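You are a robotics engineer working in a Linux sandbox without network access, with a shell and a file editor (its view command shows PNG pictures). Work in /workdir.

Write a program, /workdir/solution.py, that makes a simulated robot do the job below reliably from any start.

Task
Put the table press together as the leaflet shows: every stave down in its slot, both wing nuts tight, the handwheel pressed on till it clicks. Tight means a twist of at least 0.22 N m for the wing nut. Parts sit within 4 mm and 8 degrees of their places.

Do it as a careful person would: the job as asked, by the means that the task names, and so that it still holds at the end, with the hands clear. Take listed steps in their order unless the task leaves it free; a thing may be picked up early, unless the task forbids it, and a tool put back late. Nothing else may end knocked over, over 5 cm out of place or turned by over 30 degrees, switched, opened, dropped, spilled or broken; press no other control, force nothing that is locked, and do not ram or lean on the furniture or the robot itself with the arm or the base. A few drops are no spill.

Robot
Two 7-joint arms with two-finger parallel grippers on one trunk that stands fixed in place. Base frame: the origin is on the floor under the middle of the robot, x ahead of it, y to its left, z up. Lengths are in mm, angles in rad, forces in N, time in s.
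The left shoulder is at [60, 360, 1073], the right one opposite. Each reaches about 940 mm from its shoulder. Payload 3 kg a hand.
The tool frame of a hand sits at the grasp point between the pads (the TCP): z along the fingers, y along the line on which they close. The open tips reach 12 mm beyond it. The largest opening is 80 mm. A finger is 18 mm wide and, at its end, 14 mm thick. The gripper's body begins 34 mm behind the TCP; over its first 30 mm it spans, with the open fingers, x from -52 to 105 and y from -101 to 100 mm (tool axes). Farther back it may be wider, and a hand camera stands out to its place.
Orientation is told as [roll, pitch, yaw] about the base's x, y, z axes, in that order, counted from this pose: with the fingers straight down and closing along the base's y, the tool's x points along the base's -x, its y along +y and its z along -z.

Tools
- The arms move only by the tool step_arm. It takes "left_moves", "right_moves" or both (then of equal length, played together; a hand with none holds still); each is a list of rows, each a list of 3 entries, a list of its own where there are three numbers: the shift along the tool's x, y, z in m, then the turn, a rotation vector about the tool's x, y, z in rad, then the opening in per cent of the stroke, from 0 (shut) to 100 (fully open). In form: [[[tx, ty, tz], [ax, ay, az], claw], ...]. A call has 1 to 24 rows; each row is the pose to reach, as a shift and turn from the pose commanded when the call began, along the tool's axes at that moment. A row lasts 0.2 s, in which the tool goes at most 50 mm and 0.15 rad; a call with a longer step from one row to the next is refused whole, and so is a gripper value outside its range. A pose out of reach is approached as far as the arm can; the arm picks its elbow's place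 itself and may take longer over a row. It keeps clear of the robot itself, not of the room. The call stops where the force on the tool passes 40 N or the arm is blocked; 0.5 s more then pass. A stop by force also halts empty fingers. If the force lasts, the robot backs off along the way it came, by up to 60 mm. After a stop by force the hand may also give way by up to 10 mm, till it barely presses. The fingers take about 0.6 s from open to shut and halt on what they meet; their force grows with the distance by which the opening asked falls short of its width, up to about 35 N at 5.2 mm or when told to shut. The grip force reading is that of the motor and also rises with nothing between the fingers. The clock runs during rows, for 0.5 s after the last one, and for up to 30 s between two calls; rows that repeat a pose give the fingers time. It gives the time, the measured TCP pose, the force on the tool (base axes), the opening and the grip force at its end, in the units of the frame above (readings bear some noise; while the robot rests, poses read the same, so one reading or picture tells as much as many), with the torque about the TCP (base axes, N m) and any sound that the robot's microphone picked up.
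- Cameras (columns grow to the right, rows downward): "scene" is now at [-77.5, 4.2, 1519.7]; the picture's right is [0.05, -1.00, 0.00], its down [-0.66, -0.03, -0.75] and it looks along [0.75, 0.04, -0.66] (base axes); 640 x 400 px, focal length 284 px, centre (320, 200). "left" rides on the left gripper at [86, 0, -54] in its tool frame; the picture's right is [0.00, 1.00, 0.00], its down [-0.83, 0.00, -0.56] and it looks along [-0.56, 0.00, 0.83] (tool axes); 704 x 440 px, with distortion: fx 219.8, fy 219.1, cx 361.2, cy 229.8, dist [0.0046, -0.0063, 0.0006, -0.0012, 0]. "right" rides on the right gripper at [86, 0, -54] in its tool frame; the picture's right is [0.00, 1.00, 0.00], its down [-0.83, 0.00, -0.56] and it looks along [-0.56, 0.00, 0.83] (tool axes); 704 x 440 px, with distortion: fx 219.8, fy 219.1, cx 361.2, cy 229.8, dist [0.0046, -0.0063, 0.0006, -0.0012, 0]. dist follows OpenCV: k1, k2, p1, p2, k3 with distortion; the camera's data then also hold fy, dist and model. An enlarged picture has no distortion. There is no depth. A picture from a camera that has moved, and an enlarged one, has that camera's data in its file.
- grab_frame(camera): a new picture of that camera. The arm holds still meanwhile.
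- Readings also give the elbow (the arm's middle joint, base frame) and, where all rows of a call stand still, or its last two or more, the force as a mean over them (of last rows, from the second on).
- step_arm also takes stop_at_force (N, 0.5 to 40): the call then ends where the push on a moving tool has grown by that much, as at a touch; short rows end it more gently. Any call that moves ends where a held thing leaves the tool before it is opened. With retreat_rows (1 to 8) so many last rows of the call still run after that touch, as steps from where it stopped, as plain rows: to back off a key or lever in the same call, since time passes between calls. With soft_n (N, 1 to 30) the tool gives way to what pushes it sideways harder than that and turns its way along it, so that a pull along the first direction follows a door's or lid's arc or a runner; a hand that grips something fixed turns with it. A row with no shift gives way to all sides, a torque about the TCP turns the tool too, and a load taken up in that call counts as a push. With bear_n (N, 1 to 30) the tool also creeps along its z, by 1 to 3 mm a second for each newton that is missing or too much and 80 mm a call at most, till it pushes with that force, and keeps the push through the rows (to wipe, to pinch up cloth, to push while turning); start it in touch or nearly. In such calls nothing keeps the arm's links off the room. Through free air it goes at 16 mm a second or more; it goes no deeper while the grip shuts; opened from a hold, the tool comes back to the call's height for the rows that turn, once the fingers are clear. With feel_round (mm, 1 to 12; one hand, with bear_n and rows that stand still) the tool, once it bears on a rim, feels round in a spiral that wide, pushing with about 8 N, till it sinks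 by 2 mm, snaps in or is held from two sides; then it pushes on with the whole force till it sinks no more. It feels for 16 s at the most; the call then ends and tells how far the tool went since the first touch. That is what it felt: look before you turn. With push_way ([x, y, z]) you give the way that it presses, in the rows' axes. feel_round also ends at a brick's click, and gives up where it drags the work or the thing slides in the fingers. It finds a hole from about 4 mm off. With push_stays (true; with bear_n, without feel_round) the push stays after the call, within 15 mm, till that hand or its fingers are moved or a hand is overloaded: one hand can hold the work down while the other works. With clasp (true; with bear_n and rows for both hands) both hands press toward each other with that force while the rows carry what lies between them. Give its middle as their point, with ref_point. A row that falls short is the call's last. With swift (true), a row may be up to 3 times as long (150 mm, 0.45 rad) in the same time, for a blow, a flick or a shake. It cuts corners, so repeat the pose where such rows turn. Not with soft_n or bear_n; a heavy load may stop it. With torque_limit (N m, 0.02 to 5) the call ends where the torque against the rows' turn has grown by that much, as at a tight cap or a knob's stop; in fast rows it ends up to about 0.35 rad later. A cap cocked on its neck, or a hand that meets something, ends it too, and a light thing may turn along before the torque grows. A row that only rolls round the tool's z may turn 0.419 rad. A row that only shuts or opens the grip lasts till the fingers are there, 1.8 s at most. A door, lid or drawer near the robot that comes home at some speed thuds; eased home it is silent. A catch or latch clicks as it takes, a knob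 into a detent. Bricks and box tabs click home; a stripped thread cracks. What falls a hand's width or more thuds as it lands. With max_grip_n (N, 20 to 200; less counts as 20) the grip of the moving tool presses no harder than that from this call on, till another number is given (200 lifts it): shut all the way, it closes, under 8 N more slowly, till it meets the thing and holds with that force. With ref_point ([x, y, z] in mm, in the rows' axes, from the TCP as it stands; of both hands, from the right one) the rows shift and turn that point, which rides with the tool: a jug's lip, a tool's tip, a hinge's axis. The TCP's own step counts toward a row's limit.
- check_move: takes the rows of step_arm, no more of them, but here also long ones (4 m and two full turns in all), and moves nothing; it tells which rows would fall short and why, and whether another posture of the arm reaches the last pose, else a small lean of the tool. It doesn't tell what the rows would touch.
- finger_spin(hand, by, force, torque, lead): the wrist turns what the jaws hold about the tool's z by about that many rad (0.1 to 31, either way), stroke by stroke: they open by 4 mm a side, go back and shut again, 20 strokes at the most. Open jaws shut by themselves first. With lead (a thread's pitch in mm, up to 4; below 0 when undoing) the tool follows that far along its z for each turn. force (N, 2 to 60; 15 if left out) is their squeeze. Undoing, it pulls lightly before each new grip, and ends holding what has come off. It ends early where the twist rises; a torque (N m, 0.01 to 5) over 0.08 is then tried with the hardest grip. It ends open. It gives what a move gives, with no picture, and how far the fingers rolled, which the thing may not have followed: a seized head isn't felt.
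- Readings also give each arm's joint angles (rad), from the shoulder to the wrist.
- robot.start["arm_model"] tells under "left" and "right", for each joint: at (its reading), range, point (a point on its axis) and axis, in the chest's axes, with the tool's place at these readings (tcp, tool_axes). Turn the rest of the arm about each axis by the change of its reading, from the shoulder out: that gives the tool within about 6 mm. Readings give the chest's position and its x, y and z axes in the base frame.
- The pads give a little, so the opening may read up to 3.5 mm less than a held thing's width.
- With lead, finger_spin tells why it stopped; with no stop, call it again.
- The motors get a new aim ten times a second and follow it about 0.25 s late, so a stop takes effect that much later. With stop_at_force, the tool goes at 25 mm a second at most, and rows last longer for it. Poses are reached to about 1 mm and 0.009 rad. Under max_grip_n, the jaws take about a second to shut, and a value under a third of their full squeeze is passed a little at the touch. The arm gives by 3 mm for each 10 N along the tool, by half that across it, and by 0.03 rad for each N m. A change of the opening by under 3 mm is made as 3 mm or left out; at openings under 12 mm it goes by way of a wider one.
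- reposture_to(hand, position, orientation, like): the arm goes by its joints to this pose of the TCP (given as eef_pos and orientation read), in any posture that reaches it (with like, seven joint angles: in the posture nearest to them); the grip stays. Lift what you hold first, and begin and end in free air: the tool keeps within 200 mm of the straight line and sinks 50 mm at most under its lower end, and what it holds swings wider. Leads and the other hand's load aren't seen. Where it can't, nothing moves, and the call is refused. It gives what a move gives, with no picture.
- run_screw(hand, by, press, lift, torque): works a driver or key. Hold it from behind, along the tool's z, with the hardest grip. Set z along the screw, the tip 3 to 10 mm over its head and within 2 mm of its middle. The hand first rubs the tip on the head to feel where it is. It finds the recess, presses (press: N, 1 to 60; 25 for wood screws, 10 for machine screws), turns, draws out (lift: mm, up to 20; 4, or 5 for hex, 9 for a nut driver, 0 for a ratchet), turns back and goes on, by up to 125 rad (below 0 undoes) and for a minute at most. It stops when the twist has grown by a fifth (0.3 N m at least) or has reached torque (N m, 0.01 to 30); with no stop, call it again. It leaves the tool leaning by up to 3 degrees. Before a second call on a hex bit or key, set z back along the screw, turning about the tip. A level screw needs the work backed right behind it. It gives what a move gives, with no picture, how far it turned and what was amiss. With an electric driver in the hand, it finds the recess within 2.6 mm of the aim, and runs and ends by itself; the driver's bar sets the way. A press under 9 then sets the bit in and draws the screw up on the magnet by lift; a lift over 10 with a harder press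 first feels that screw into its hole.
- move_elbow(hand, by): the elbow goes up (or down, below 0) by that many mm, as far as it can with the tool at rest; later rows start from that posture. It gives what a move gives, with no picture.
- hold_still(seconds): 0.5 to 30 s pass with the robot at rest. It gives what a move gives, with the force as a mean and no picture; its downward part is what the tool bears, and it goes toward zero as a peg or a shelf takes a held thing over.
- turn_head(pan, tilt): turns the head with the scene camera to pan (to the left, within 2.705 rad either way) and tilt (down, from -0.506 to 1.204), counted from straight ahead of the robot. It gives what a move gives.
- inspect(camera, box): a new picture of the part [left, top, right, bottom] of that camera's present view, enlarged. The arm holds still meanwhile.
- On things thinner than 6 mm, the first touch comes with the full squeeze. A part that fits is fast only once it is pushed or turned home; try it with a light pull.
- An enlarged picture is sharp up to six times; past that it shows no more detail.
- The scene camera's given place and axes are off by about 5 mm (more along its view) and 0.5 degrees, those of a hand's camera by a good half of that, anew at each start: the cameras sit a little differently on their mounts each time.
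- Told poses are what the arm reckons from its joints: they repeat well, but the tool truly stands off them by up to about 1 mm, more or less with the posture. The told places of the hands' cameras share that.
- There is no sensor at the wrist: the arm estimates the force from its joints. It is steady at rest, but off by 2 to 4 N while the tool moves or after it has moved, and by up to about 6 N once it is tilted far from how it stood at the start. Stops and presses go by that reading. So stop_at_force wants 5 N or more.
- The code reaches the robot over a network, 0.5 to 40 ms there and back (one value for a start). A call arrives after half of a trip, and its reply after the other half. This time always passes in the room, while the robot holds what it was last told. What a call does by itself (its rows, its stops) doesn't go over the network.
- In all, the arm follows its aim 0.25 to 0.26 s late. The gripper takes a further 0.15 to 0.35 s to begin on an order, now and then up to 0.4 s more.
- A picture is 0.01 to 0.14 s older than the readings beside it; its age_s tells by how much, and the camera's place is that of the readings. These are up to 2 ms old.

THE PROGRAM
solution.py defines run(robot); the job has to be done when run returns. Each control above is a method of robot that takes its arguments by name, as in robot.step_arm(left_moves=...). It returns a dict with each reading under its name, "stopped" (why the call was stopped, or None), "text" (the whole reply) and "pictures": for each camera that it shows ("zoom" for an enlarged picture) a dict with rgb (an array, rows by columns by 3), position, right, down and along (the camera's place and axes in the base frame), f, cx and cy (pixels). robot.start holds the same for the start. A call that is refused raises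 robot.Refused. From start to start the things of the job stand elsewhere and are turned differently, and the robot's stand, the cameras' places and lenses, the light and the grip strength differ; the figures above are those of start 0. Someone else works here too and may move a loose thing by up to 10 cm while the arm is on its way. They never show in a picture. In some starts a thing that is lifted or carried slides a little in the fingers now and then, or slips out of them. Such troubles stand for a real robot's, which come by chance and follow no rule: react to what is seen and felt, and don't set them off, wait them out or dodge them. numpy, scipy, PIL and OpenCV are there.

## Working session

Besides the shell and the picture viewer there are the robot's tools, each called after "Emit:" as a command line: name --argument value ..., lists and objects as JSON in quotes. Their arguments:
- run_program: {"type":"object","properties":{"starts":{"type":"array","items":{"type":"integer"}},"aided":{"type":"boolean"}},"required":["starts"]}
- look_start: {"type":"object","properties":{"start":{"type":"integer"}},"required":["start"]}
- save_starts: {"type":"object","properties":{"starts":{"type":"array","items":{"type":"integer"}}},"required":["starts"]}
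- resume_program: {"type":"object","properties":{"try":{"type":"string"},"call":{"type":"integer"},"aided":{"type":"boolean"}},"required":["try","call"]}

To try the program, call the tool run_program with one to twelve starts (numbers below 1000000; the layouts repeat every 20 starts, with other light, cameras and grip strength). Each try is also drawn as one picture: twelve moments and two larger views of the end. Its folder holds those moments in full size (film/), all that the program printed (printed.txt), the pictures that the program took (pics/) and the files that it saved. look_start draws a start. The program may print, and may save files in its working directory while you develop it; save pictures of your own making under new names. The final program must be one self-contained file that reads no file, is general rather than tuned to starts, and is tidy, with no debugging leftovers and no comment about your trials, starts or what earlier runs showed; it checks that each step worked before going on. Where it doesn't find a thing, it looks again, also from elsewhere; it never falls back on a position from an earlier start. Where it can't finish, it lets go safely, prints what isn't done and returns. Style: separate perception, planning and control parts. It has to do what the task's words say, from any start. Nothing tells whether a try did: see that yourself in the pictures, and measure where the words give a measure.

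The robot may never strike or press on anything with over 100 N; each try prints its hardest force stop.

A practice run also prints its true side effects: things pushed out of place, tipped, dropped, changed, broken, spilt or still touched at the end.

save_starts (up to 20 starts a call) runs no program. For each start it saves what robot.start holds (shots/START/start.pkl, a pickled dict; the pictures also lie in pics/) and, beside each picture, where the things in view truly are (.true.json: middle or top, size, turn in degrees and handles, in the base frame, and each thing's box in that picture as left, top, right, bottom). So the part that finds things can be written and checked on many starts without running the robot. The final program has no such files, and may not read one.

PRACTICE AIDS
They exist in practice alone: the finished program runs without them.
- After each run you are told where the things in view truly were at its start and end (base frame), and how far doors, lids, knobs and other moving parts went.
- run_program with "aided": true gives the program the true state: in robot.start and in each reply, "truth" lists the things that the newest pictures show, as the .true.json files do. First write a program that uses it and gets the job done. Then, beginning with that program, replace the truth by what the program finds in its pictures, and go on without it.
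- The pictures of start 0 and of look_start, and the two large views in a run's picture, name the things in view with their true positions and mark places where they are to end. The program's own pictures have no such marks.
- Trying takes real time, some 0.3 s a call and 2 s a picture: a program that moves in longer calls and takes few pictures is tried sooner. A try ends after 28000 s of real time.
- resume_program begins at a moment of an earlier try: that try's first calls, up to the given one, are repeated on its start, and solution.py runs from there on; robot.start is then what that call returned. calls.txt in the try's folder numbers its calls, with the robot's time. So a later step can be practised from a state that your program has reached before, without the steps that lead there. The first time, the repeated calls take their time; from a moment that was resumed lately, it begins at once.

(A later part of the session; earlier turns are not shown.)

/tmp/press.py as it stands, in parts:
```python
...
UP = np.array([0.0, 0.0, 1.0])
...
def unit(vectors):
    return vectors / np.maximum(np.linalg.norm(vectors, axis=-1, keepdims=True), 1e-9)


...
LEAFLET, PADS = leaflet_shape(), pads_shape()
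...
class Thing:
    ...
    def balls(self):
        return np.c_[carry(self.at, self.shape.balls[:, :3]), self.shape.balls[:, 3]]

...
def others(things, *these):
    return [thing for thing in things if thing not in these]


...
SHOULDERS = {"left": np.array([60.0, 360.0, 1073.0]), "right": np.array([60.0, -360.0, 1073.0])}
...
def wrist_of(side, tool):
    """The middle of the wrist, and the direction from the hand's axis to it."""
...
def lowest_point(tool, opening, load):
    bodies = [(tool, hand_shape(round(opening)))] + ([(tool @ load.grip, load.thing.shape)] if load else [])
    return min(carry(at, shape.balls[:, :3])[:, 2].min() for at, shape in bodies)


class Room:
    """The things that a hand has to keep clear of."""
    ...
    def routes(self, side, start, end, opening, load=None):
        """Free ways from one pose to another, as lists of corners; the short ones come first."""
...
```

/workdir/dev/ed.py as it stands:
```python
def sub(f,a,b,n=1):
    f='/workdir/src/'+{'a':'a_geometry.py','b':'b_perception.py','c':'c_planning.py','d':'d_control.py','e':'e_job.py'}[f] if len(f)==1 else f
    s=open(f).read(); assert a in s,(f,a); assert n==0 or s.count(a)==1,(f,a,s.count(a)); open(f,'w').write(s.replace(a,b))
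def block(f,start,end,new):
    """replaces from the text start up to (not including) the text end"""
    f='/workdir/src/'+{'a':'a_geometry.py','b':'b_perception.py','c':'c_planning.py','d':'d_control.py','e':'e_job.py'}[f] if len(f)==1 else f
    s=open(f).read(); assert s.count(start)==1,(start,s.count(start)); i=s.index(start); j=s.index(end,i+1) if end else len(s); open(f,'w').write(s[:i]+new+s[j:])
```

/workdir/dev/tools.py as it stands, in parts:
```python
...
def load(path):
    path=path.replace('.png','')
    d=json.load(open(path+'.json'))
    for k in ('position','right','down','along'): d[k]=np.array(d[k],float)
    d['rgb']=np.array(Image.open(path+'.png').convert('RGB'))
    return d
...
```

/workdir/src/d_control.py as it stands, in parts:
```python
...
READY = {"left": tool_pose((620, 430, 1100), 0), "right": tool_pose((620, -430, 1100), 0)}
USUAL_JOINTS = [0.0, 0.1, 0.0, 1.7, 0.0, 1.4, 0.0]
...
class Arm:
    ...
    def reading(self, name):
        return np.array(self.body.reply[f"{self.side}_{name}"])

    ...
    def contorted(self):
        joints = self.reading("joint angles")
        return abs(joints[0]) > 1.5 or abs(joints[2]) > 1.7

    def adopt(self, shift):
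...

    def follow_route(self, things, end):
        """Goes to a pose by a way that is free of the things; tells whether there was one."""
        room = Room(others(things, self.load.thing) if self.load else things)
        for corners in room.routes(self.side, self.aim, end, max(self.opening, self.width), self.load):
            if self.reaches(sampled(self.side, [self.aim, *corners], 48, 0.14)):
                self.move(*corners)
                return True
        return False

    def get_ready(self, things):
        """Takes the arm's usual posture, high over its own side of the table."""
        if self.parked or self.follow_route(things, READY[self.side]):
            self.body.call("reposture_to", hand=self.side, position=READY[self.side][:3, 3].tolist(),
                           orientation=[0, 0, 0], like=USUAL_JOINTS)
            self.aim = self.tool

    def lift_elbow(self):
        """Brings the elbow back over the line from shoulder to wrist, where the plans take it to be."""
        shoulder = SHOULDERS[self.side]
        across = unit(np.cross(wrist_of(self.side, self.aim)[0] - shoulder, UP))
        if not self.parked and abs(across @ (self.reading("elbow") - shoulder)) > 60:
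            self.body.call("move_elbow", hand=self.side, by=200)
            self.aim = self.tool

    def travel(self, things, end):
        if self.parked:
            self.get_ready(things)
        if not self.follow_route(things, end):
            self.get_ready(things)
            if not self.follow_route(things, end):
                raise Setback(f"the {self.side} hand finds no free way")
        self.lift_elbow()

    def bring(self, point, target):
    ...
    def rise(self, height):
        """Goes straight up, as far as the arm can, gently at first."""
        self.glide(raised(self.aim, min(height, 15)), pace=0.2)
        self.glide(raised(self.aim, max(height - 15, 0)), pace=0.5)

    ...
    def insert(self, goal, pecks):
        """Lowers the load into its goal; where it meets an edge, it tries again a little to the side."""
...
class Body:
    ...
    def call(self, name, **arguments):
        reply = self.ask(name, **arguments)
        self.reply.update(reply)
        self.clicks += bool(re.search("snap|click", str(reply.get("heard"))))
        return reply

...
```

```bash
cd /workdir; for s in 114 115 118 112; do echo == $s; grep -E "SETBACK|Not done|Stopped|snap|SHORT|end clock|STOP|LEANT|adopt|move_elbow|feel_length" runs/039_start$s/printed.txt | cut -c1-220 | head -50; done
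```

```text
== 114
[17]   adopt right [0.  0.  0.3]
[35]   adopt left [ 2.6 -2.4  1.1]
[92] SHORT row 1
[92]   move_elbow {'hand': 'right', 'by': 200} [ 343.  -278.  1213.1] 
[343] STOP stopped in row 10 (left hand): the held thing left the tool; the comma thud F [1.8 0.  0. ] p [ 726.    10.6 1011. ] w 0.0
[343] SETBACK the stave slipped out of the fingers
[388] SHORT row 1
[388]   move_elbow {'hand': 'right', 'by': 200} [ 255.2 -172.1 1256. ] 
[398] SHORT row 1
[398]   move_elbow {'hand': 'right', 'by': 200} [ 298.2 -217.1 1245.9] 
[405]   feel_length [ 0. -0. -2.]
[436]   feel_length [ 0.  -0.  -3.9]
[474]   feel_length [-0.   0.  -3.1]
[490] SETBACK the stave doesn't go in
[505]   feel_length [-0.   0.  -2.6]
[543]   feel_length [-0.   0.  -0.5]
[578]   feel_length [-0.   0.  -0.5]
[766] STOP stopped in row 3 (right hand): the held thing left the tool; the comma  F [ 0.8 -0.5 -3.8] p [ 759.  -349.4  795.2] w 0.0
[766] SETBACK the wing nut slipped out of the fingers
[885] STOP stopped in row 12 (right hand): the force on the tool changed by as mu snap F [ 4.7  1.6 -3.1] p [ 791.8   -1.3 1023.7] w 25.3
[892] end clock=1382.5 real=1488 cpu=394 {'match': 118, 'find': 33, 'route': 5, 'plan': 130, 'fallen': 109, 'posture': 3}
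== 115
[17]   adopt right [ 0.   0.  -0.7]
[35]   adopt left [1.  0.5 0.5]
[111]   feel_length [0.  0.  0.9]
[234] SHORT row 1
[234]   move_elbow {'hand': 'left', 'by': 200} [ 171.9  304.  1374.1] 
[244] SHORT row 1
[244]   move_elbow {'hand': 'left', 'by': 200} [ 319.2  226.  1220. ] 
[258] SHORT row 1
[258]   move_elbow {'hand': 'left', 'by': 200} [ 276.9  194.8 1253.1] 
[418] SETBACK the left hand finds no free way
[579] SETBACK the left hand finds no free way
[740] SETBACK the left hand finds no free way
[742] SHORT row 1 (row 1: joint 5, 6 at its end (1 is at the shoulder); short by 9.0 mm and 0.0 rad)
[901] SETBACK the left hand finds no free way
[903] SHORT row 1 (row 1: joint 5, 6 at its end (1 is at the shoulder); short by 17.0 mm and 0.017 rad)
[1062] SETBACK the left hand finds no free way
Stopped, because the left hand finds no free way.
Not done: the stave at 120 degrees, the stave at -120 degrees, the stave at 150 degrees, the stave at -150 degrees, the stave at 180 degrees, the hoop, the press head, the left washer, the right washer, the left wing nut
[1063] SHORT row 2 (row 2: joint 5, 6 at its end (1 is at the shoulder); short by 8.0 mm and 0.0 rad)
[1064] SHORT row 1 (row 1: joint 5, 6 at its end (1 is at the shoulder); short by 8.0 mm and 0.0 rad)
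[1223] SETBACK the left hand finds no free way
[1223] end clock=501.3 real=800 cpu=209 {'match': 37, 'find': 34, 'route': 34, 'plan': 90}
== 118
[17]   adopt right [ 0.   0.  -0.3]
[35]   adopt left [-0.2 -0.6  0.3]
[53] SHORT row 1
[53]   move_elbow {'hand': 'left', 'by': 200} [ 292.3  140.  1139.9] 
[66] SHORT row 1
[66]   move_elbow {'hand': 'left', 'by': 200} [ 286.9  166.  1206.1] 
[99] SHORT row 1
[99]   move_elbow {'hand': 'right', 'by': 200} [ 290.  -200.1 1242. ] 
[150]   feel_length [-0.  -0.   2.7]
[177]   feel_length [ 0.   0.  -0.7]
[240] SHORT row 1
[240]   move_elbow {'hand': 'right', 'by': 200} [ 211.2 -147.9 1270.1] 
[285]   feel_length [-0.  0.  4.]
[297] SHORT row 1
[297]   move_elbow {'hand': 'left', 'by': 200} [ 295.   350.9 1300.2] 
[359] SHORT row 1
[359]   move_elbow {'hand': 'right', 'by': 200} [ 291.  -318.1 1300.8] 
[370]   feel_length [-0.  0.  0.]
[401]   feel_length [ 0.   0.  -0.6]
[432]   feel_length [ 0.  -0.   0.2]
[775] STOP stopped in row 14 (right hand): the force on the tool changed by as mu snap F [2.  2.2 1.8] p [ 792.   -99.  1020.5] w 25.7
[782] end clock=1218.9 real=1274 cpu=287 {'match': 68, 'find': 34, 'route': 4, 'plan': 139, 'posture': 3}
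== 112
[47]   adopt right [0.  0.  0.2]
[65]   adopt left [ 0.6 -0.2  0.9]
[141]   feel_length [ 0.  -0.   0.1]
[677] STOP stopped in row 16 (right hand): the force on the tool changed by as mu snap F [-1.5  3.5 -1.2] p [ 791.6    1.1 1023.7] w 25.2
[684] end clock=1083.8 real=1132 cpu=278 {'match': 75, 'find': 48, 'route': 4, 'plan': 123, 'posture': 3}
```

```bash
cd /workdir; grep -nE "^\[(2[2-9][0-9]|3[0-9][0-9]|4[0-2][0-9])\]" runs/039_start115/printed.txt | cut -c1-330 | head -90; sed -n '230,262p' runs/039_start115/calls.txt | cut -c1-250
```

```text
101:[221]   sink True [ 0.7 -0.3 -0.4]
102:[227]   see stave d[ 0.5  0.1 -0.3]r[-0.1  0.7 -0.1] s=0.96 n=43
103:[227] === 7 the stave at 90 degrees clock=377.9 real=482
104:[227] plan left stave at [615.4 348. ] h77 tilt 50 lean 9 cost 37 28s
105:[230]   reposture left [-0.  -0.6 -0.2  2.5 -0.1  1.2 -0.2] -> [-0.1  0.  -0.1  2.   0.   1.2 -0.1] 
106:[234] SHORT row 1
107:[234]   move_elbow {'hand': 'left', 'by': 200} [ 171.9  304.  1374.1] 
108:[235]   see rack d[ 0.9 -1.2  0.3]r[-0.1 -0.1 -0.1] s=0.76 n=344
109:[237]   see rack d[-0.1  0.6  0.4]r[-0.1 -0.   0. ] s=0.71 n=262
110:[239]   shut w= 8.5 F [-3.8 -2.7 -3.1]
111:[244] SHORT row 1
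112:[244]   move_elbow {'hand': 'left', 'by': 200} [ 319.2  226.  1220. ] 
113:[245]   held stave d[-0.  -0.2  0.3]r[-0. -0.  0.] s=0.87 n=36 
114:[248]   held stave d[0.  0.3 0.1]r[ 0.2 -0.  -0. ] s=0.94 n=36 
115:[248]   see base d[1.  0.3 0.4]r[-0.  0.  0.] s=0.78 n=197
116:[251]   sink True [-0.2  1.1 -0.9]
117:[258] SHORT row 1
118:[258]   move_elbow {'hand': 'left', 'by': 200} [ 276.9  194.8 1253.1] 
119:[259]   see stave d[-0.2 -0.4  0.4]r[-0.   0.2 -0.1] s=1.00 n=49
120:[259] === 8 the stave at 120 degrees clock=444.4 real=559
121:[259] plan left stave at [708.  340.1] h77 tilt 5 lean 0 cost 11 1s
122:[260] falls short left [738.5 151.9 960.8]r[157.2  47.6 162.6] [714.  339.8 929.4]r[-179.9   -5.1  175.8] [0.71, 0.74, -0.2, 1.54, 1.94, -0.51, -1.67] row 3, 4, 5, 6, 7, 8 (row 3: joint 5, 6 at its end (1 is at the shoulder); short by 23.0 mm and 0.14 rad; another posture of the arm reaches the last pose)
123:[313] falls short left [738.5 151.9 960.8]r[157.2  47.6 162.6] [ 620.  430. 1100.]r[180.   0. 180.] [0.71, 0.74, -0.2, 1.54, 1.94, -0.51, -1.67] row 3, 4, 5, 6, 7 (row 3: joint 5, 6 at its end (1 is at the shoulder); short by 47.0 mm and 0.14 rad; another posture of the arm reaches the last pose)
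124:[366] falls short left [738.5 151.9 960.8]r[157.2  47.6 162.6] [714.  339.8 929.4]r[-179.9   -5.1  175.8] [0.71, 0.74, -0.2, 1.54, 1.94, -0.51, -1.67] row 3, 4, 5, 6, 7, 8 (row 3: joint 5, 6 at its end (1 is at the shoulder); short by 23.0 mm and 0.14 rad; another posture of the arm reaches the last pose)
125:[418] SETBACK the left hand finds no free way
126:[421] falls short left [ 738.5  151.9 1005.8]r[157.2  47.6 162.6] [ 420.  470. 1120.]r[180.   0. 180.] [0.66, 0.68, -0.15, 1.46, 2.07, -0.57, -1.88] row 4, 5, 6, 7, 8, 9, 10 (row 4: joint 5, 6 at its end (1 is at the shoulder); short by 34.0 mm and 0.07 rad; another posture of the arm reaches the last pose)
230 403.4 s step_arm
231 405.9 s reposture_to
232 405.9 s check_move
233 411.9 s step_arm
234 413.8 s move_elbow
235 413.8 s inspect
236 415.8 s step_arm
237 415.8 s inspect
238 418.7 s step_arm
239 419.9 s step_arm
240 421.0 s step_arm
241 422.3 s step_arm
242 422.4 s check_move
243 424.8 s step_arm
244 426.0 s move_elbow
245 426.0 s inspect
246 428.3 s step_arm
247 430.0 s step_arm
248 430.1 s inspect
249 433.0 s step_arm
250 434.0 s step_arm
251 436.8 s step_arm
252 438.0 s step_arm
253 440.5 s step_arm
254 441.4 s step_arm
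255 442.4 s step_arm
256 442.4 s check_move
257 443.5 s step_arm
258 444.4 s move_elbow
259 444.4 s inspect
260 445.7 s check_move
261 445.8 s check_move
262 445.9 s check_move
```

```bash
cd /workdir; grep -n -B12 -A14 "=== 13" runs/037_start115/printed.txt | cut -c1-260; ls runs/037_start115 | head -40; grep -rn -i "leant\|lean" runs/037_start115/*.txt | grep -v "plan " | head
```

```text
148-[345]   sink True [0.2 0.4 0.3]
149-[351]   see stave d[-0.5  0.1 -1.4]r[-0.1  0.2 -0.2] s=0.99 n=42
150-[351] === 12 the stave at 180 degrees clock=563.5 real=1140
151-[351] plan left stave at [616.9 392.4] h77 tilt 0 lean 0 cost 6 0s
152-[354]   see rack d[ 0.   0.2 -0. ]r[ 0. -0.  0.] s=0.82 n=204
153-[356]   see rack d[ 0.3 -0.3  0.4]r[-0.1 -0.1  0. ] s=0.85 n=190
154-[358]   shut w= 8.5 F [-0.4  0.6  1.2]
155-[363]   held stave d[ 0.  -0.5  0. ]r[-0.2  0.   0. ] s=0.88 n=51 TRUE-est [ 0.5 -0.4  0.4] {'yaw': -180.0, 'tilt': 0, 'foot_top_z': [895.0, 995.0]}
156-[366]   held stave d[-0.  -0.3 -0. ]r[-0.  0.  0.] s=0.90 n=40 TRUE-est [ 0.7 -0.6  1.2] {'yaw': 180.0, 'tilt': 0, 'foot_top_z': [803.0, 903.0]}
157-[366]   see base d[-0.1 -0.3 -0.1]r[ 0.  0. -0.] s=0.79 n=98
158-[369]   sink True [0.2 0.5 0.3]
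159-[375]   see stave d[-0.3  0.1 -1.1]r[-0.1  0.4 -0.2] s=1.00 n=35
160:[375] === 13 the hoop clock=592.7 real=1175
161-[375] plan left hoop at [882.6 303. ] h32 tilt 0 lean 0 cost 8 2s
162-[378]   see hoop d[ 0.4 -1.1 -0.9]r[0. 0. 0.] s=0.82 n=129
163-[380]   see hoop d[ 0.   0.8 -0.4]r[-0.  0. -0.] s=0.87 n=118
164-[381] STOP stopped in row 9 (left hand): the arm was blocked (forearm on somethin  F [-1.7 -0.1 -0.9] p [805.2 296.2 787.3] w 18.6
165-[383] STOP stopped in row 5 (left hand): the arm was blocked; the commanded pose   F [ 1.  -0.5  1. ] p [810.1 298.3 792.1] w 18.6
166-[386] STOP stopped in row 1 (left hand): the arm was blocked (forearm on somethin  F [ 0.5  1.2 -0.4] p [800.4 297.  783.3] w 18.6
167-[386] SETBACK the left hand was stopped on its way
168-[393]   see rack d[2.7 0.3 0.4]r[ 0.   0.  -0.1] s=0.19 n=189
169-[393]   find rack [597.8 169.7 740.1]r[-0. -0. 21.] s=0.22 n=175
170-[393]   reposture right [-0.2 -0.6 -0.1  2.5 -0.1  1.2 -0.2] -> [-0.1  0.  -0.   2.   0.   1.2 -0.1] 
171-[402]   reposture left [ 1.9  0.9 -2.4  2.5  0.6  1.4 -0.8] -> [-0.1  0.  -0.1  2.  -0.   1.2 -0.1] 
172-[406]   find rack [658.4 320.3 739.8]r[ 0.  -0.  -3.9] s=0.80 n=172
173-[406]   see board d[-0.6 -0.2 -0.1]r[-0.   0.   0.1] s=0.73 n=426
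174-[406]   see hoop d[ 0.1  1.  -0.1]r[-0.1  0.1 -0. ] s=0.76 n=118
175-[406]   see handwheel d[ 0.1 -0.5 -0.1]r[0.  0.  0.1] s=0.86 n=137
176-[406]   see press head d[ 0.   0.2 -0.1]r[-0.   0.   0.1] s=0.90 n=162
177:[406] === 13 the hoop clock=638.4 real=1252
178-[406] plan left hoop at [883.  301.9] h32 tilt 0 lean 0 cost 9 1s
179-[409]   see hoop d[-0.7  0.7 -0.4]r[-0.  0. -0.] s=0.85 n=128
180-[411]   see hoop d[-0.2  0.1  0.3]r[-0. -0.  0.] s=0.88 n=117
181-[413]   shut w= 6.0 F [-1.  -0.1 -0.6]
182-[418]   held hoop d[-0.9  1.6 -1.1]r[ 1.3 -0.  -0.6] s=0.81 n=98 TRUE-est [0.6 0.6 1.6] {'yaw': -109.0, 'tilt': 1, 'foot_top_z': [918.0, 953.0]}
183-[421]   held hoop d[-0.1 -0.   0. ]r[ 0.1 -0.1 -0. ] s=0.83 n=98 TRUE-est [0.  0.3 1.1] {'yaw': -109.0, 'tilt': 0, 'foot_top_z': [884.0, 915.0]}
184-[421]   see base d[ 0.2 -0.1 -0.1]r[-0.  0.  0.] s=0.71 n=179
185-[424]   sink True [-0.6 -0.2  0. ]
186-[430]   see hoop d[ 0.3  0.5 -1.1]r[ 0.2 -0.  -0. ] s=0.88 n=129
187-[430] === 14 the press head clock=675.2 real=1290
188-[430] plan right press head at [ 897.1 -149.3] h88 tilt 35 lean 0 cost 10 0s
189-[432]   reposture right [-0.1 -0.6 -0.2  2.5 -0.1  1.2 -0.2] -> [-0.1  0.  -0.1  2.  -0.   1.2 -0.1] 
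190-[436]   see press head d[1.8 1.1 0.3]r[-0. -0. -0.] s=0.91 n=155
191-[438]   see press head d[0.  0.1 0.1]r[0.  0.  0.1] s=0.91 n=153
calls.txt
film
film.png
held.pkl
pics
printed.txt
solution.py
state0.pkl
state1.pkl
state10.pkl
state11.pkl
state12.pkl
state13.pkl
state14.pkl
state15.pkl
state16.pkl
state17.pkl
state18.pkl
state19.pkl
state2.pkl
state3.pkl
state4.pkl
state5.pkl
state6.pkl
state7.pkl
state8.pkl
state9.pkl
```

```bash
cd /workdir; cat src/a_geometry.py | sed -n 1,330p
```

```text
"""Put the table press together as its leaflet shows.

The file has five parts: geometry (poses and models of the parts), perception,
planning, control, and the job itself.  Lengths are in mm, angles in rad.
"""
import math
import re
from contextlib import suppress
from dataclasses import dataclass, field, replace
from functools import cached_property, lru_cache, partial
from itertools import product

import cv2
import numpy as np
from scipy.spatial.distance import cdist
from scipy.spatial.transform import Rotation

# =============================================================================
# Geometry: poses, and models of the parts
# =============================================================================

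TABLE = 740.0
FINGERS_DOWN = np.diag([-1.0, 1.0, -1.0])
UP = np.array([0.0, 0.0, 1.0])
DEG = math.pi / 180
ROUND = 24


def turn(axis, angle):
    return Rotation.from_rotvec(np.eye(3)["xyz".index(axis)] * angle).as_matrix()


def pose(position=(0, 0, 0), rotation=None):
    result = np.eye(4)
    result[:3, 3] = position
    if rotation is not None:
        result[:3, :3] = rotation
    return result


def upright(x=0.0, y=0.0, z=0.0, yaw=0.0):
    return pose((x, y, z), turn("z", yaw))


def tool_pose(position, yaw, tilt=0.0):
    """A tool that closes level; with tilt > 0 its camera's side hangs low."""
    return pose(position, turn("z", yaw) @ turn("y", -tilt) @ FINGERS_DOWN)


def shifted(at, by):
    return pose(at[:3, 3] + by, at[:3, :3])


def raised(at, by):
    return shifted(at, UP * by)


def inverse(at):
    return pose(-at[:3, :3].T @ at[:3, 3], at[:3, :3].T)


def carry(at, points):
    return points @ at[:3, :3].T + at[:3, 3]


def yaw_of(at):
    return math.atan2(at[1, 0], at[0, 0])


def level(at, height=None):
    """The nearest upright pose, at another height if one is given."""
    return upright(*at[:2, 3], at[2, 3] if height is None else height, yaw_of(at))


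def spun(at, count):
    """The poses in which a part with this many like sides looks the same."""
    return [at @ upright(yaw=k * 2 * math.pi / count) for k in range(count)]


def lean_of(at):
    return math.acos(np.clip(at[2, 2], -1, 1))


def angle_between(a, b):
    return Rotation.from_matrix(a[:3, :3].T @ b[:3, :3]).magnitude()


def gap_between(a, b):
    return float(np.linalg.norm(a[:3, 3] - b[:3, 3]))


def wrap(angle, period=2 * math.pi):
    return (angle + period / 2) % period - period / 2


def unit(vectors):
    return vectors / np.maximum(np.linalg.norm(vectors, axis=-1, keepdims=True), 1e-9)


class Shape:
    """What a camera sees of a part (edges, hiding solids) and what a hand can hit (balls).

    An edge point has a place, a direction and a radius: with a radius it stands
    for one side of the outline of a rod around that point.  A solid has a middle,
    half sizes, a yaw and a bore: it is a box, or a tube if its bore is 0 or more.
    """

    def __init__(self, name, symmetry=1):
        self.name, self.symmetry = name, symmetry
        self.edges = np.zeros((0, 7))
        self.solids = np.zeros((0, 8))
        self.balls = np.zeros((0, 4))

    def _add_edges(self, points, directions, rod):
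        directions = np.broadcast_to(directions, points.shape)
        for radius in (rod, -rod) if rod else (0.0,):
            self.edges = np.vstack([self.edges, np.c_[points, directions, np.full(len(points), radius)]])

    def _add_balls(self, points, radius):
        self.balls = np.vstack([self.balls, np.c_[points, np.full(len(points), radius)]])

    def line(self, a, b, count, rod=0.0):
        a, b = np.array(a, float), np.array(b, float)
        self._add_edges(np.linspace(a, b, count + 2)[1:-1], unit(b - a), rod)

    def outline(self, corners, count):
        for a, b in zip(corners, np.roll(corners, -1, 0)):
            self.line(a, b, count)

    def circle(self, centre, radius, count, rod=0.0):
        angles = (np.arange(count) + 0.3) * 2 * math.pi / count
        out = np.c_[np.cos(angles), np.sin(angles), 0 * angles]
        self._add_edges(centre + radius * out, np.cross(UP, out), rod)

    def block(self, centre, half, yaw=0.0, edges=0, pitch=8.0):
        at, half = upright(*centre, yaw), np.array(half, float)
        self.solids = np.vstack([self.solids, np.r_[centre, half, yaw, -1]])
        for k in range(3 if edges else 0):
            for u, v in ((1, 1), (1, -1), (-1, 1), (-1, -1)):
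                a, b = (carry(at, np.roll([end, u, v], k) * half) for end in (1, -1))
                self.line(a, b, max(2, round(edges * math.sqrt(half[k] / half.max()))))
        if pitch:
            axes = [np.linspace(-h, h, math.ceil(2 * h / pitch) + 1) for h in half]
            grid = np.stack(np.meshgrid(*axes), -1).reshape(-1, 3)
            rim = np.isclose(np.abs(grid), half)
            self._add_balls(carry(at, grid[np.isclose(grid[:, 2], half[2]) | (rim.sum(1) > 1)]), 0.0)

    def barrel(self, x, y, radius, low, high, bore=0.0):
        self.solids = np.vstack([self.solids, (x, y, (low + high) / 2, radius, radius, (high - low) / 2, 0, bore)])
        if radius <= 8 and high - low > 2 * radius:
            heights = np.arange(high - radius / 2, low, -5.0)
            self._add_balls(np.c_[np.tile([x, y], (len(heights), 1)), heights], radius)
            return
        rings = [(radius, z) for z in np.linspace(high, low, math.ceil((high - low) / 13) + 1)]
        rings += [(r, high) for r in np.arange(bore, radius - 5, 14.0)]
        for r, z in rings:
            angles = np.linspace(0, 2 * math.pi, math.ceil(r * 0.7) + 1, endpoint=False)
            self._add_balls(np.c_[x + r * np.cos(angles), y + r * np.sin(angles), z + 0 * angles], 0.0)

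    def joined(self, parts):
        """A shape of this one with other upright ones, given as (shape, pose)."""
        whole = Shape(self.name, self.symmetry)
        for shape, at in [(self, np.eye(4)), *parts]:
            edges, solids = shape.edges.copy(), shape.solids.copy()
            edges[:, :3], edges[:, 3:6] = carry(at, edges[:, :3]), edges[:, 3:6] @ at[:3, :3].T
            solids[:, :3], solids[:, 6] = carry(at, solids[:, :3]), solids[:, 6] + yaw_of(at)
            whole.edges, whole.solids = np.vstack([whole.edges, edges]), np.vstack([whole.solids, solids])
        return whole

    def _in_solids(self, points):
        """The points' x, y and z in each solid's own frame, as arrays of points by solids."""
        x, y, z = (points[:, k, None] - self.solids[:, k] for k in range(3))
        cos, sin = np.cos(self.solids[:, 6]), np.sin(self.solids[:, 6])
        return np.stack([cos * x + sin * y, cos * y - sin * x, z])

    def _beyond_solids(self, points):
        """How far the points lie beyond each solid's bounds: two across it, and one in height."""
        local, half, bore = self._in_solids(points), self.solids[:, 3:6].T[:, None], self.solids[:, 7]
        beyond = np.abs(local) - half
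        radius = np.hypot(local[0], local[1])
        beyond[0] = np.where(bore < 0, beyond[0], radius - half[0])
        beyond[1] = np.where(bore < 0, beyond[1], np.where(bore > 0, bore - radius, -99))
        return beyond

    def distance(self, points):
        """How far each point lies outside the nearest solid."""
        beyond = self._beyond_solids(points)
        return (np.sqrt((np.maximum(beyond, 0) ** 2).sum(0)) + np.minimum(beyond.max(0), 0)).min(1)

    def tops(self, points, margin):
        """The height of its top above or below each point, or within a margin of that."""
        over = self._beyond_solids(points)[:2].max(0) < margin
        return np.where(over, self.solids[:, 2] + self.solids[:, 5], -np.inf).max(1)

    @cached_property
    def centre(self):
        volumes = self.solids[:, 3:6].prod(1)
        return volumes @ self.solids[:, :3] / volumes.sum()

    @cached_property
    def radius(self):
        return np.linalg.norm(self.balls[:, :3] - self.centre, axis=1).max()

    def lying(self, rotation):
        """Its pose, turned like this, with its centre over the origin and its lowest point at that height."""
        lowest = (self.balls[:, :3] @ rotation[2] - self.balls[:, 3] * (rotation[2, 2] < 0.9)).min()
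        return pose((*-(rotation @ self.centre)[:2], -lowest), rotation)

    def hides(self, points, eye, skin=0.4):
        """Which of the points it hides from the eye."""
        start, half, bore = self._in_solids(points), self.solids[:, 3:6].T[:, None] - skin, self.solids[:, 7]
        way = self._in_solids(eye[None]) - start + 1e-9
        ends = np.stack([-half - start, half - start]) / way
        enter, leave = ends.min(0), ends.max(0)
        a, b, c = (way[:2] ** 2).sum(0), (start[:2] * way[:2]).sum(0), (start[:2] ** 2).sum(0)

        def within(radius):
            square = b * b - a * (c - radius ** 2)
            root = np.sqrt(np.maximum(square, 0))
            return np.where(square > 0, (-b - root) / a, 9), np.where(square > 0, (root - b) / a, -9)

        first, last = within(half[0])
        enter = np.maximum(np.maximum(enter[2], 0), np.where(bore < 0, enter[:2].max(0), first))
        leave = np.minimum(np.minimum(leave[2], 1), np.where(bore < 0, leave[:2].min(0), last))
        first, last = within(bore + skin)
        return ((leave > enter) & ((bore <= 0) | (first > enter) | (last < leave))).any(1)


# The base is fixed to the table.  Its frame has its origin on the table, and its x points away from the spout.
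TABLE_FRONT, TABLE_SIDE = -240.0, 700.0
POST_Y, POST_SHOULDER, STUD_TOP = 102.0, 184.0, 215.0
SLOT_RADIUS, RING_TOP, SLOT_FLOOR, PLATE_FLOOR = 62.5, 52.5, 34.5, 42.3
STAVE_HALF = np.array([12.5, 4.5, 50.0])
HOOP_LEDGE, BEAM_LOW, BEAM_HIGH, SPINDLE_TOP = 14.0, 26.0, 42.0, 114.0
RACK_FLOOR, RACK_TOP, RACK_PITCH = 8.0, 25.0, 46.0
PEG_TOP, WASHER_HEIGHT, WHEEL_SOCKET = 20.0, 4.0, 14.0
THREAD_LEAD, THREAD_LENGTH = 1.25, 7.0


def base_shape():
    shape = Shape("base")
    for k in range(12):
        at = upright(z=RING_TOP, yaw=k * 30 * DEG)
        shape.outline(carry(at, np.array([[57.55, -13, 0], [57.55, 13, 0], [67.45, 13, 0], [67.45, -13, 0]])), 3)
        for r in (54.55, 70.75):
            shape.line(carry(at, np.array([r, -0.268 * r, 0])), carry(at, np.array([r, 0.268 * r, 0])), 4)
        shape.block(carry(at, np.array([62.65, 0, -9])), (8.1, 17, 9), k * 30 * DEG, pitch=18)
    for radius in (88.9, 84.85):
        shape.circle((0, 0, 49.6), radius, 48)
    shape.barrel(0, 0, 88.9, 31, 49.6, bore=84.85)
    shape.barrel(0, 0, 84.85, 31, SLOT_FLOOR)
    shape.barrel(0, 0, 53, SLOT_FLOOR, PLATE_FLOOR)
    shape.block((-103, 0, 37), (17, 11, 6))
    for y in (-POST_Y, POST_Y):
        shape.circle((0, y, 49.6), 14, 16)
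        shape.barrel(0, y, 14, 0, 49.6)
        shape.block((0, 1.2 * y, 2), (9, 10, 2), pitch=10)
        shape.line((0, y, 50), (0, y, POST_SHOULDER), 12, rod=8)
        shape.circle((0, y, POST_SHOULDER), 8, 12)
        shape.barrel(0, y, 8, 40, POST_SHOULDER)
        shape.line((0, y, POST_SHOULDER), (0, y, STUD_TOP - 1), 6, rod=3.9)
        shape.circle((0, y, STUD_TOP), 3, 10)
        shape.barrel(0, y, 4, POST_SHOULDER, STUD_TOP - 1)
    return shape


def stave_shape():
    shape = Shape("stave", 2)
    shape.block((0, 0, 50), STAVE_HALF, pitch=9)
    x, y, z = STAVE_HALF - 1.2
    for u in (-1, 1):
        for v in (-1, 1):
            shape.line((u * x, v * y, 50 - z), (u * x, v * y, 50 + z), 10, rod=1.2)
            shape.line((-x, u * y, 50 + v * z), (x, u * y, 50 + v * z), 5, rod=1.2)
            shape.line((u * x, -y, 50 + v * z), (u * x, y, 50 + v * z), 6, rod=1.2)
    return shape


RACK_PLACES = [upright(RACK_PITCH * i, RACK_PITCH * j, RACK_FLOOR)
               for i in (-1, 0, 1) for j in (-1.5, -0.5, 0.5, 1.5)]


def rack_shape():
    shape = Shape("rack")
    shape.block((0, 0, RACK_TOP / 2), (66.6, 95, RACK_TOP / 2), edges=14, pitch=14)
    mouth = np.array([[-13, -5, 0], [13, -5, 0], [13, 5, 0], [-13, 5, 0]])
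    for place in RACK_PLACES:
        shape.outline(carry(level(place, RACK_TOP), mouth), 2)
    return shape


def plate_shape():
    shape = Shape("strainer plate", ROUND)
    shape.circle((0, 0, 10), 53.2, 56)
    shape.circle((0, 0, 10), 9, 14)
    shape.circle((0, 0, 26), 9, 14)
    shape.circle((0, 0, 28), 7, 12)
    shape.line((0, 0, 10), (0, 0, 26), 5, rod=9)
    shape.barrel(0, 0, 53.2, 0, 10)
    shape.barrel(0, 0, 9, 10, 26)
    return shape


def hoop_shape():
    shape = Shape("hoop", ROUND)
    for radius, z in ((75.2, 31), (75.2, 0), (60.3, 17)):
        shape.circle((0, 0, z), radius, 56)
    shape.barrel(0, 0, 75.2, 0, 31, bore=73.5)
    shape.barrel(0, 0, 74, HOOP_LEDGE, 17, bore=60.3)
    return shape


def head_shape():
    shape = Shape("press head", 2)
    shape.block((0, 0, (BEAM_LOW + BEAM_HIGH) / 2), (14, 117.9, (BEAM_HIGH - BEAM_LOW) / 2), edges=20)
    for y in (-POST_Y, POST_Y):
        shape.circle((0, y, BEAM_HIGH), 4.6, 12)
    shape.circle((0, 0, 10), 52, 32)
    shape.barrel(0, 0, 52, 0, 10)
    shape.circle((0, 0, 56), 15, 16)
    shape.barrel(0, 0, 15, BEAM_HIGH, 56)
    shape.barrel(0, 0, 6.5, 56, 100)
    shape.line((0, 0, 100), (0, 0, 113), 5, rod=5)
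    shape.circle((0, 0, SPINDLE_TOP), 3.8, 8)
    shape.barrel(0, 0, 5, 100, SPINDLE_TOP - 1)
    return shape


def board_shape():
    shape = Shape("board")
```

```bash
cd /workdir; cat dev/ed.py; python3 - <<'E'
import sys; sys.path.insert(0,'dev')
from ed import *
block('d','    def lift_elbow(self):','    def travel(self','')
sub('d',"""finds no free way")
        self.lift_elbow()
""","""finds no free way")
""")
sub('d','''        joints = self.reading("joint angles")
        return abs(joints[0]) > 1.5 or abs(joints[2]) > 1.7
''','''        """Whether the elbow has drifted from over the line between shoulder and wrist, where the plans have it."""
        joints, shoulder = self.reading("joint angles"), SHOULDERS[self.side]
        across = unit(np.cross(wrist_of(self.side, self.aim)[0] - shoulder, UP))
        return abs(joints[0]) > 1.5 or abs(joints[2]) > 1.7 or abs(across @ (self.reading("elbow") - shoulder)) > 70
''')
block('d','    def get_ready(self','    def travel(self','''    def get_ready(self, things):
        """Takes the arm's usual posture, high over its own side of the table."""
        ready = READY[self.side]
        if not self.parked and not self.follow_route(things, ready):
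            self.rise(max(ready[2, 3] - self.aim[2, 3], 0))
            near = [thing for thing in self.obstacles(things) if thing.shape is not LEAFLET]
            if lowest_point(self.aim, 80, self.load) < Room(near).balls[:, 2].max() + 60:
                return
        self.body.call("reposture_to", hand=self.side, position=ready[:3, 3].tolist(), orientation=[0, 0, 0],
                       like=USUAL_JOINTS)
        self.aim = self.tool

''')
sub('d','''        room = Room(others(things, self.load.thing) if self.load else things)
        for corners in room.routes(self.side, self.aim, end, max(self.opening, self.width), self.load):
''','''        room = Room(self.obstacles(things))
        for corners in room.routes(self.side, self.aim, end, max(self.opening, self.width), self.load):
''')
sub('d','''    def follow_route(self, things, end):''','''    def obstacles(self, things):
        return others(things, self.load.thing) if self.load else things

    def follow_route(self, things, end):''')
E
sed -n '/def obstacles/,/def bring/p' src/d_control.py; grep -n -A40 "^\[343\]" runs/039_start114/printed.txt | cut -c1-220 | head -120
```

```text
def sub(f,a,b,n=1):
    f='/workdir/src/'+{'a':'a_geometry.py','b':'b_perception.py','c':'c_planning.py','d':'d_control.py','e':'e_job.py'}[f] if len(f)==1 else f
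    s=open(f).read(); assert a in s,(f,a); assert n==0 or s.count(a)==1,(f,a,s.count(a)); open(f,'w').write(s.replace(a,b))
def block(f,start,end,new):
    """replaces from the text start up to (not including) the text end"""
    f='/workdir/src/'+{'a':'a_geometry.py','b':'b_perception.py','c':'c_planning.py','d':'d_control.py','e':'e_job.py'}[f] if len(f)==1 else f
    s=open(f).read(); assert s.count(start)==1,(start,s.count(start)); i=s.index(start); j=s.index(end,i+1) if end else len(s); open(f,'w').write(s[:i]+new+s[j:])
    def obstacles(self, things):
        return others(things, self.load.thing) if self.load else things

    def follow_route(self, things, end):
        """Goes to a pose by a way that is free of the things; tells whether there was one."""
        room = Room(self.obstacles(things))
        for corners in room.routes(self.side, self.aim, end, max(self.opening, self.width), self.load):
            if self.reaches(sampled(self.side, [self.aim, *corners], 48, 0.14)):
                self.move(*corners)
                return True
        return False

    def get_ready(self, things):
        """Takes the arm's usual posture, high over its own side of the table."""
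        ready = READY[self.side]
        if not self.parked and not self.follow_route(things, ready):
            self.rise(max(ready[2, 3] - self.aim[2, 3], 0))
            near = [thing for thing in self.obstacles(things) if thing.shape is not LEAFLET]
            if lowest_point(self.aim, 80, self.load) < Room(near).balls[:, 2].max() + 60:
                return
        self.body.call("reposture_to", hand=self.side, position=ready[:3, 3].tolist(), orientation=[0, 0, 0],
                       like=USUAL_JOINTS)
        self.aim = self.tool

    def travel(self, things, end):
        if self.parked:
            self.get_ready(things)
        if not self.follow_route(things, end):
            self.get_ready(things)
            if not self.follow_route(things, end):
                raise Setback(f"the {self.side} hand finds no free way")

    def bring(self, point, target):
152:[343] STOP stopped in row 10 (left hand): the held thing left the tool; the comma thud F [1.8 0.  0. ] p [ 726.    10.6 1011. ] w 0.0
153:[343] SETBACK the stave slipped out of the fingers
154-[351]   see rack d[-0.1  1.9  0.6]r[-0.  -0.2 -0.1] s=0.70 n=227
155-[351]   see board d[-1.1 -2.   0.2]r[ 0.  -0.1 -0.3] s=0.68 n=429
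156-[351]   see hoop d[0.2 0.8 0.1]r[ 0. -0.  0.] s=0.79 n=128
157-[351]   see handwheel d[ 0.3 -0.2  0. ]r[ 0.   0.  -0.2] s=0.91 n=134
158-[351]   see press head d[-0.  -1.7  0.3]r[-0.   0.  -0.5] s=0.87 n=151
159-[351]   reposture left [-0.2 -0.6 -0.1  2.5 -0.1  1.2 -0.2] -> [-0.1  0.  -0.   2.   0.   1.2 -0.1] 
160-[360]   reposture right [-0.3 -0.6 -0.   2.5 -0.   1.2 -0.3] -> [-0.2  0.   0.1  2.   0.   1.2 -0.1] 
161-[367]   fallen stave [590.8 119.1 743.1]r[ -89.8   -3.3 -117.4] s=0.86 n=234 views=4 11s 
162-[367]   reposture left [-0.  -0.6 -0.3  2.5 -0.2  1.2 -0.2] -> [-0.1  0.  -0.   2.   0.   1.2 -0.1] 
163-[376]   reposture right [-0.2 -0.6 -0.1  2.5 -0.   1.2 -0.3] -> [-0.2  0.   0.   2.  -0.   1.2 -0.1] 
164-[383]   fallen stave [679.6  72.9 744.5]r[  90.     0.  -117.3] s=0.93 n=242 views=4 13s 
165-[383] === 11 the stave at -150 degrees clock=635.4 real=765
166-[383] plan right stave at [679.6  72.9] h88 tilt 63 lean 0 cost 22 RELAY w25 [612.2 228.4 747.7]r[0.  0.1 2.6] 2s
167-[383]   reposture right [-0.2 -0.6 -0.1  2.5 -0.   1.2 -0.3] -> [-0.1  0.   0.   2.  -0.   1.2 -0.1] 
168-[388] SHORT row 1
169-[388]   move_elbow {'hand': 'right', 'by': 200} [ 255.2 -172.1 1256. ] 
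170-[389]   see stave d[-2.1 -0.1  0.7]r[0.  0.4 0. ] s=0.93 n=61
171-[391]   see stave d[ 0.6 -0.1  0.2]r[ 0.  -0.2  0. ] s=0.92 n=42
172-[393]   shut w= 24.1 F [ 0.5 -0.1 -1.8]
173-[398] SHORT row 1
174-[398]   move_elbow {'hand': 'right', 'by': 200} [ 298.2 -217.1 1245.9] 
175-[399]   held stave d[0.2 2.4 2. ]r[ 1.3 -0.1  0. ] s=0.95 n=29 
176-[402]   held stave d[0.4 0.1 0.1]r[-0.  -0.2  0. ] s=0.95 n=29 
177-[402]   see rack d[-0.2  0.   0.2]r[ 0. -0. -0.] s=0.36 n=100
178-[404]   sink True [ 0.3 -3.1 19. ]
179-[405]   feel_length [ 0. -0. -2.]
180-[408]   sink True [-0.2 -0.7 16.9]
181-[412]   sink True [-0.3  1.2 17. ]
182-[416]   sink True [-0.2 -1.3 17.1]
183-[420]   sink True [-0.1  0.3 16.9]
184-[424]   sink True [ 0.6 -0.4 16.9]
185-[430]   held stave d[0.3 0.7 1.8]r[ 0.8 -0.1 -0. ] s=0.87 n=30 
186-[433]   held stave d[ 0.2 -0.4  0.1]r[-0.1 -0.1 -0. ] s=0.90 n=30 
187-[433]   see rack d[0.  0.  0.1]r[ 0. -0.  0.] s=0.36 n=98
188-[435]   sink True [-0.  -3.5 20.9]
189-[436]   feel_length [ 0.  -0.  -3.9]
190-[439]   sink True [-0.2 -0.3 16.7]
191-[443]   sink True [-0.6  2.  16.7]
192-[447]   sink True [ 1.  -2.3 17. ]
193-[451]   sink True [ 0.5  2.4 16.7]
```

```bash
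cd /workdir; sed -n '1,40p;194,262p' runs/039_start114/printed.txt | cut -c1-200
```

```text
[5]   find base [779.4  -4.7 739.7]r[ 0.2  0.2 -0.3] s=0.83 n=474
[5]   find rack [647.8 252.4 740.1]r[0.1 0.1 2. ] s=0.64 n=700
[5]   find board [ 706.9 -322.5  739.9]r[0.1 0.  2.4] s=0.66 n=430
[5]   find hoop [851.6 218.6 739.9]r[-0.   0.1 -0. ] s=0.58 n=117
[5]   find handwheel [614.6 -93.3 739.9]r[ 0.   0.  30.3] s=0.70 n=133
[5]   find strainer plate [720.  440.4 740.2]r[ 0.  0. -0.] s=0.75 n=100
[5]   find press head [ 874.4 -211.3  739.9]r[ 0.1 -0.  14.6] s=0.69 n=150
[6]   find leaflet [1022.4    2.6  739.7]r[-0.  -0.  -2.1] s=0.51 n=93
[6]   reposture right [ 0.1 -0.6 -0.3  2.5 -0.2  1.2 -0.1] -> [-0.1  0.  -0.1  2.  -0.   1.2 -0.1] 
[17] calib [792.2  -2.1 739.7]r[-0.1 -0.1  0.2] [-1.3  1.7 -5.8]r[0.2 0.  0.3]
[17]   see base d[0.  0.  0.1]r[ 0. -0.  0.] s=0.98 n=391
[17]   see base d[ 0.1  0.1 -0.2]r[-0.  -0.1 -0. ] s=0.95 n=404
[17]   see base d[-0.  0.  0.]r[-0.  0.  0.] s=0.98 n=389
[17]   adopt right [0.  0.  0.3]
[20]   see board d[ 1.6 -1.5  0. ]r[0.  0.  0.4] s=0.86 n=429
[21]   see handwheel d[-3.5 -0.1 -0.1]r[ 0.  -0.  -9.8] s=0.86 n=142
[22]   see press head d[ 2.2 -1.2 -0.3]r[-0.   0.   0.9] s=0.96 n=156
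[24]   reposture left [-0.1 -0.6 -0.2  2.5 -0.1  1.2 -0.2] -> [-0.1  0.  -0.1  2.   0.   1.2 -0.1] 
[35] calib [789.7   0.3 738.9]r[ 0.  -0.1 -0. ] [ 1.2  0.7 -0. ]r[-0.2 -0.  -0. ]
[35]   see base d[-0.  -0.   0.1]r[-0. -0.  0.] s=0.97 n=400
[35]   see base d[ 0.  -0.  -0.1]r[ 0.  0. -0.] s=0.96 n=403
[35]   see base d[ 0.  0. -0.]r[ 0. -0. -0.] s=0.98 n=392
[35]   adopt left [ 2.6 -2.4  1.1]
[38]   see rack d[-3.6 -0.5 -0.4]r[-0.   0.   0.4] s=0.79 n=715
[39]   see hoop d[-1.3  1.  -0.5]r[0. 0. 0.] s=0.95 n=137
[40]   see strainer plate d[-4.1 -0.5 -0.1]r[-0.  0.  0.] s=0.98 n=100
[40] === 0 the strainer plate clock=70.8 real=116
[40] plan left strainer plate at [728.8 442.5] h26 tilt 10 lean 0 cost 10 0s
[43]   see strainer plate d[ 0.5 -0.6 -0.2]r[ 0.  0. -0.] s=0.95 n=100
[45]   see strainer plate d[-0.  -0.4  0.2]r[-0. -0. -0.] s=0.97 n=100
[47]   shut w= 17.5 F [ 1.4 -0.2  0.3]
[52]   held strainer plate d[-0.2 -0.1 -0.1]r[-0.  0.  0.] s=0.91 n=75 
[55]   held strainer plate d[ 0.  -0.2  0.1]r[-0.1  0.2  0. ] s=0.89 n=76 
[55]   see base d[-0.1 -0.5  0.3]r[ 0.  -0.  -0.1] s=0.98 n=201
[58]   sink True [1.  0.1 0.3]
[64]   see strainer plate d[-0.  -0.   0.7]r[0. 0. 0.] s=0.99 n=100
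[64] === 1 the stave at 0 degrees clock=101.2 real=143
[64] plan right stave at [659.9 185.5] h85 tilt 20 lean 12 cost 33 7s
[66]   reposture right [-0.1 -0.6 -0.2  2.5 -0.1  1.2 -0.2] -> [-0.   0.  -0.1  2.   0.   1.2 -0.1] 
[70]   see rack d[ 0.4  0.  -0.5]r[-0.1 -0.   0.2] s=0.83 n=628
[455]   sink True [-0.6 -2.3 17. ]
[461]   held stave d[-0.1 -4.7  2.7]r[-5.   0.1 -0. ] s=1.00 n=30 
[464]   held stave d[0.  0.2 0.2]r[-0. -0.  0.] s=1.00 n=31 
[467]   held stave d[ 0.2 -0.8  0.2]r[-0.1 -0.1 -0.1] s=0.98 n=31 
[467]   see rack d[-0.3 -0.1 -0.2]r[ 0.  0. -0.] s=0.40 n=98
[470]   sink True [-2.4  0.  19.7]
[473]   sink True [ 0.5 -2.8 20.1]
[474]   feel_length [-0.   0.  -3.1]
[477]   sink True [ 2.1 -0.3 16.9]
[481]   sink True [ 0.7  3.8 16.6]
[485]   sink True [-0.1 -3.7 17. ]
[489]   sink True [-0.8 -0.3 16.8]
[490] SETBACK the stave doesn't go in
[495]   held stave d[-0.2  1.8  2.3]r[ 1.2  0.2 -0.1] s=0.93 n=31 
[498]   held stave d[ 0.3 -1.3  0.4]r[-0.2 -0.2  0. ] s=0.97 n=31 
[498]   see rack d[-0.1  0.1  0.3]r[0. 0. 0.] s=0.36 n=101
[501]   sink True [ 0.7 -0.3 19.5]
[504]   sink True [-0.5 -3.5 19.6]
[505]   feel_length [-0.   0.  -2.6]
[508]   sink True [ 0.3  0.8 -1.2]
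[514]   see stave d[0.5 0.4 0.9]r[-0.2 -0.1  0. ] s=1.00 n=40
[519]   see rack d[-0.2  1.8  0.6]r[ 0.  -0.2 -0.2] s=0.69 n=275
[519]   see board d[-1.1 -2.   0.2]r[ 0.  -0.  -0.2] s=0.69 n=429
[519]   see hoop d[0.2 0.8 0.1]r[ 0. -0. -0.] s=0.82 n=128
[519]   see handwheel d[ 0.4 -0.1  0. ]r[ 0.   0.  -0.1] s=0.89 n=134
[519]   see press head d[-0.1 -1.7  0.3]r[-0.   0.  -0.5] s=0.87 n=151
[519] === 11 the stave at -150 degrees clock=804.8 real=915
[519] plan left stave at [658.1 230.5] h77 tilt 5 lean 0 cost 9 0s
[519]   reposture left [-0.  -0.6 -0.3  2.5 -0.1  1.2 -0.2] -> [-0.1  0.  -0.1  2.   0.   1.2 -0.1] 
[524]   see rack d[1.3 0.3 0.1]r[ 0. -0. -0.] s=0.79 n=252
[526]   see rack d[-0.5 -0.2  0.1]r[ 0.  -0.  -0.1] s=0.79 n=244
[528]   shut w= 8.6 F [ 0.2 -1.9  0.6]
[533]   held stave d[-0.  -0.2  0.2]r[-0.1  0.   0. ] s=0.84 n=51 
[536]   held stave d[-0.  -0.  -0.1]r[-0.  0.  0.] s=0.83 n=51 
[536]   see base d[ 0.2 -0.2  0.3]r[ 0. -0. -0.] s=0.86 n=111
[539]   sink True [ 0.4  0.3 18.3]
[542]   sink True [-3.1 -1.5 18.5]
[543]   feel_length [-0.   0.  -0.5]
[546]   sink True [ 0.9 -1.2 18. ]
[550]   sink True [-1.7  1.4 -0.1]
[556]   see stave d[-0.3 -0.  -1.1]r[ 0.1  0.7 -0. ] s=0.99 n=42
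[556] === 12 the stave at 180 degrees clock=856.5 real=960
[556] plan left stave at [609.3 320.6] h77 tilt 0 lean 0 cost 6 0s
[559]   see rack d[-1.2 -0.2  0.1]r[-0.  -0.  -0.1] s=0.83 n=204
[561]   see rack d[0.1 0.1 0.3]r[-0.1 -0.1  0.1] s=0.83 n=188
[563]   shut w= 8.6 F [1.7 0.7 0.8]
[568]   held stave d[ 0.   0.2 -0. ]r[ 0.1  0.  -0. ] s=0.84 n=51 
[571]   held stave d[ 0.  -0.2  0.1]r[-0.1  0.   0. ] s=0.96 n=37 
[571]   see base d[ 0.2 -0.4  0.2]r[ 0. -0. -0.] s=0.81 n=95
[574]   sink True [ 0.1 -0.1 18.4]
[577]   sink True [-3.3 -0.8 18.5]
[578]   feel_length [-0.   0.  -0.5]
[581]   sink True [-0.2 -0.5 17.9]
[585]   sink True [-0.4  1.   0.1]
[591]   see stave d[-0.5 -0.3 -1.2]r[0.  0.3 0.1] s=0.99 n=34
[591] === 13 the hoop clock=898.2 real=1000
[591] plan left hoop at [863.2 222.3] h32 tilt 0 lean 0 cost 8 0s
[594]   see hoop d[ 0.1 -0.6  0.1]r[-0. -0.  0.] s=0.94 n=129
[596]   see hoop d[ 0.2 -0.1 -0.1]r[ 0. -0. -0.] s=0.99 n=119
[598]   shut w= 6.3 F [ 0.  -0.3  0.8]
[603]   held hoop d[-0.7  0.8 -2. ]r[ 1.   0.2 -0. ] s=0.81 n=100 
[606]   held hoop d[-0.3  0.8 -3. ]r[ 1.6 -0.5 -0. ] s=0.83 n=103 
[606]   see base d[ 0.6 -0.3  0.2]r[ 0.  0. -0.] s=0.68 n=166
[609]   sink True [ 0.5 -0.2 -0.2]
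[615]   see hoop d[ 0.1 -0.9 -0.6]r[ 0.1 -0.1 -0. ] s=0.88 n=129
[615] === 14 the press head clock=924.0 real=1026
[615] plan right press head at [ 889.7 -209.3] h88 tilt 25 lean 0 cost 9 0s
[617]   reposture right [-0.4 -0.6  0.1  2.5  0.1  1.2 -0.4] -> [-0.2  0.   0.1  2.  -0.   1.2 -0.1] 
[621]   see press head d[ 2.  -1.  -0.1]r[-0.1  0.  -0.1] s=0.92 n=156
```

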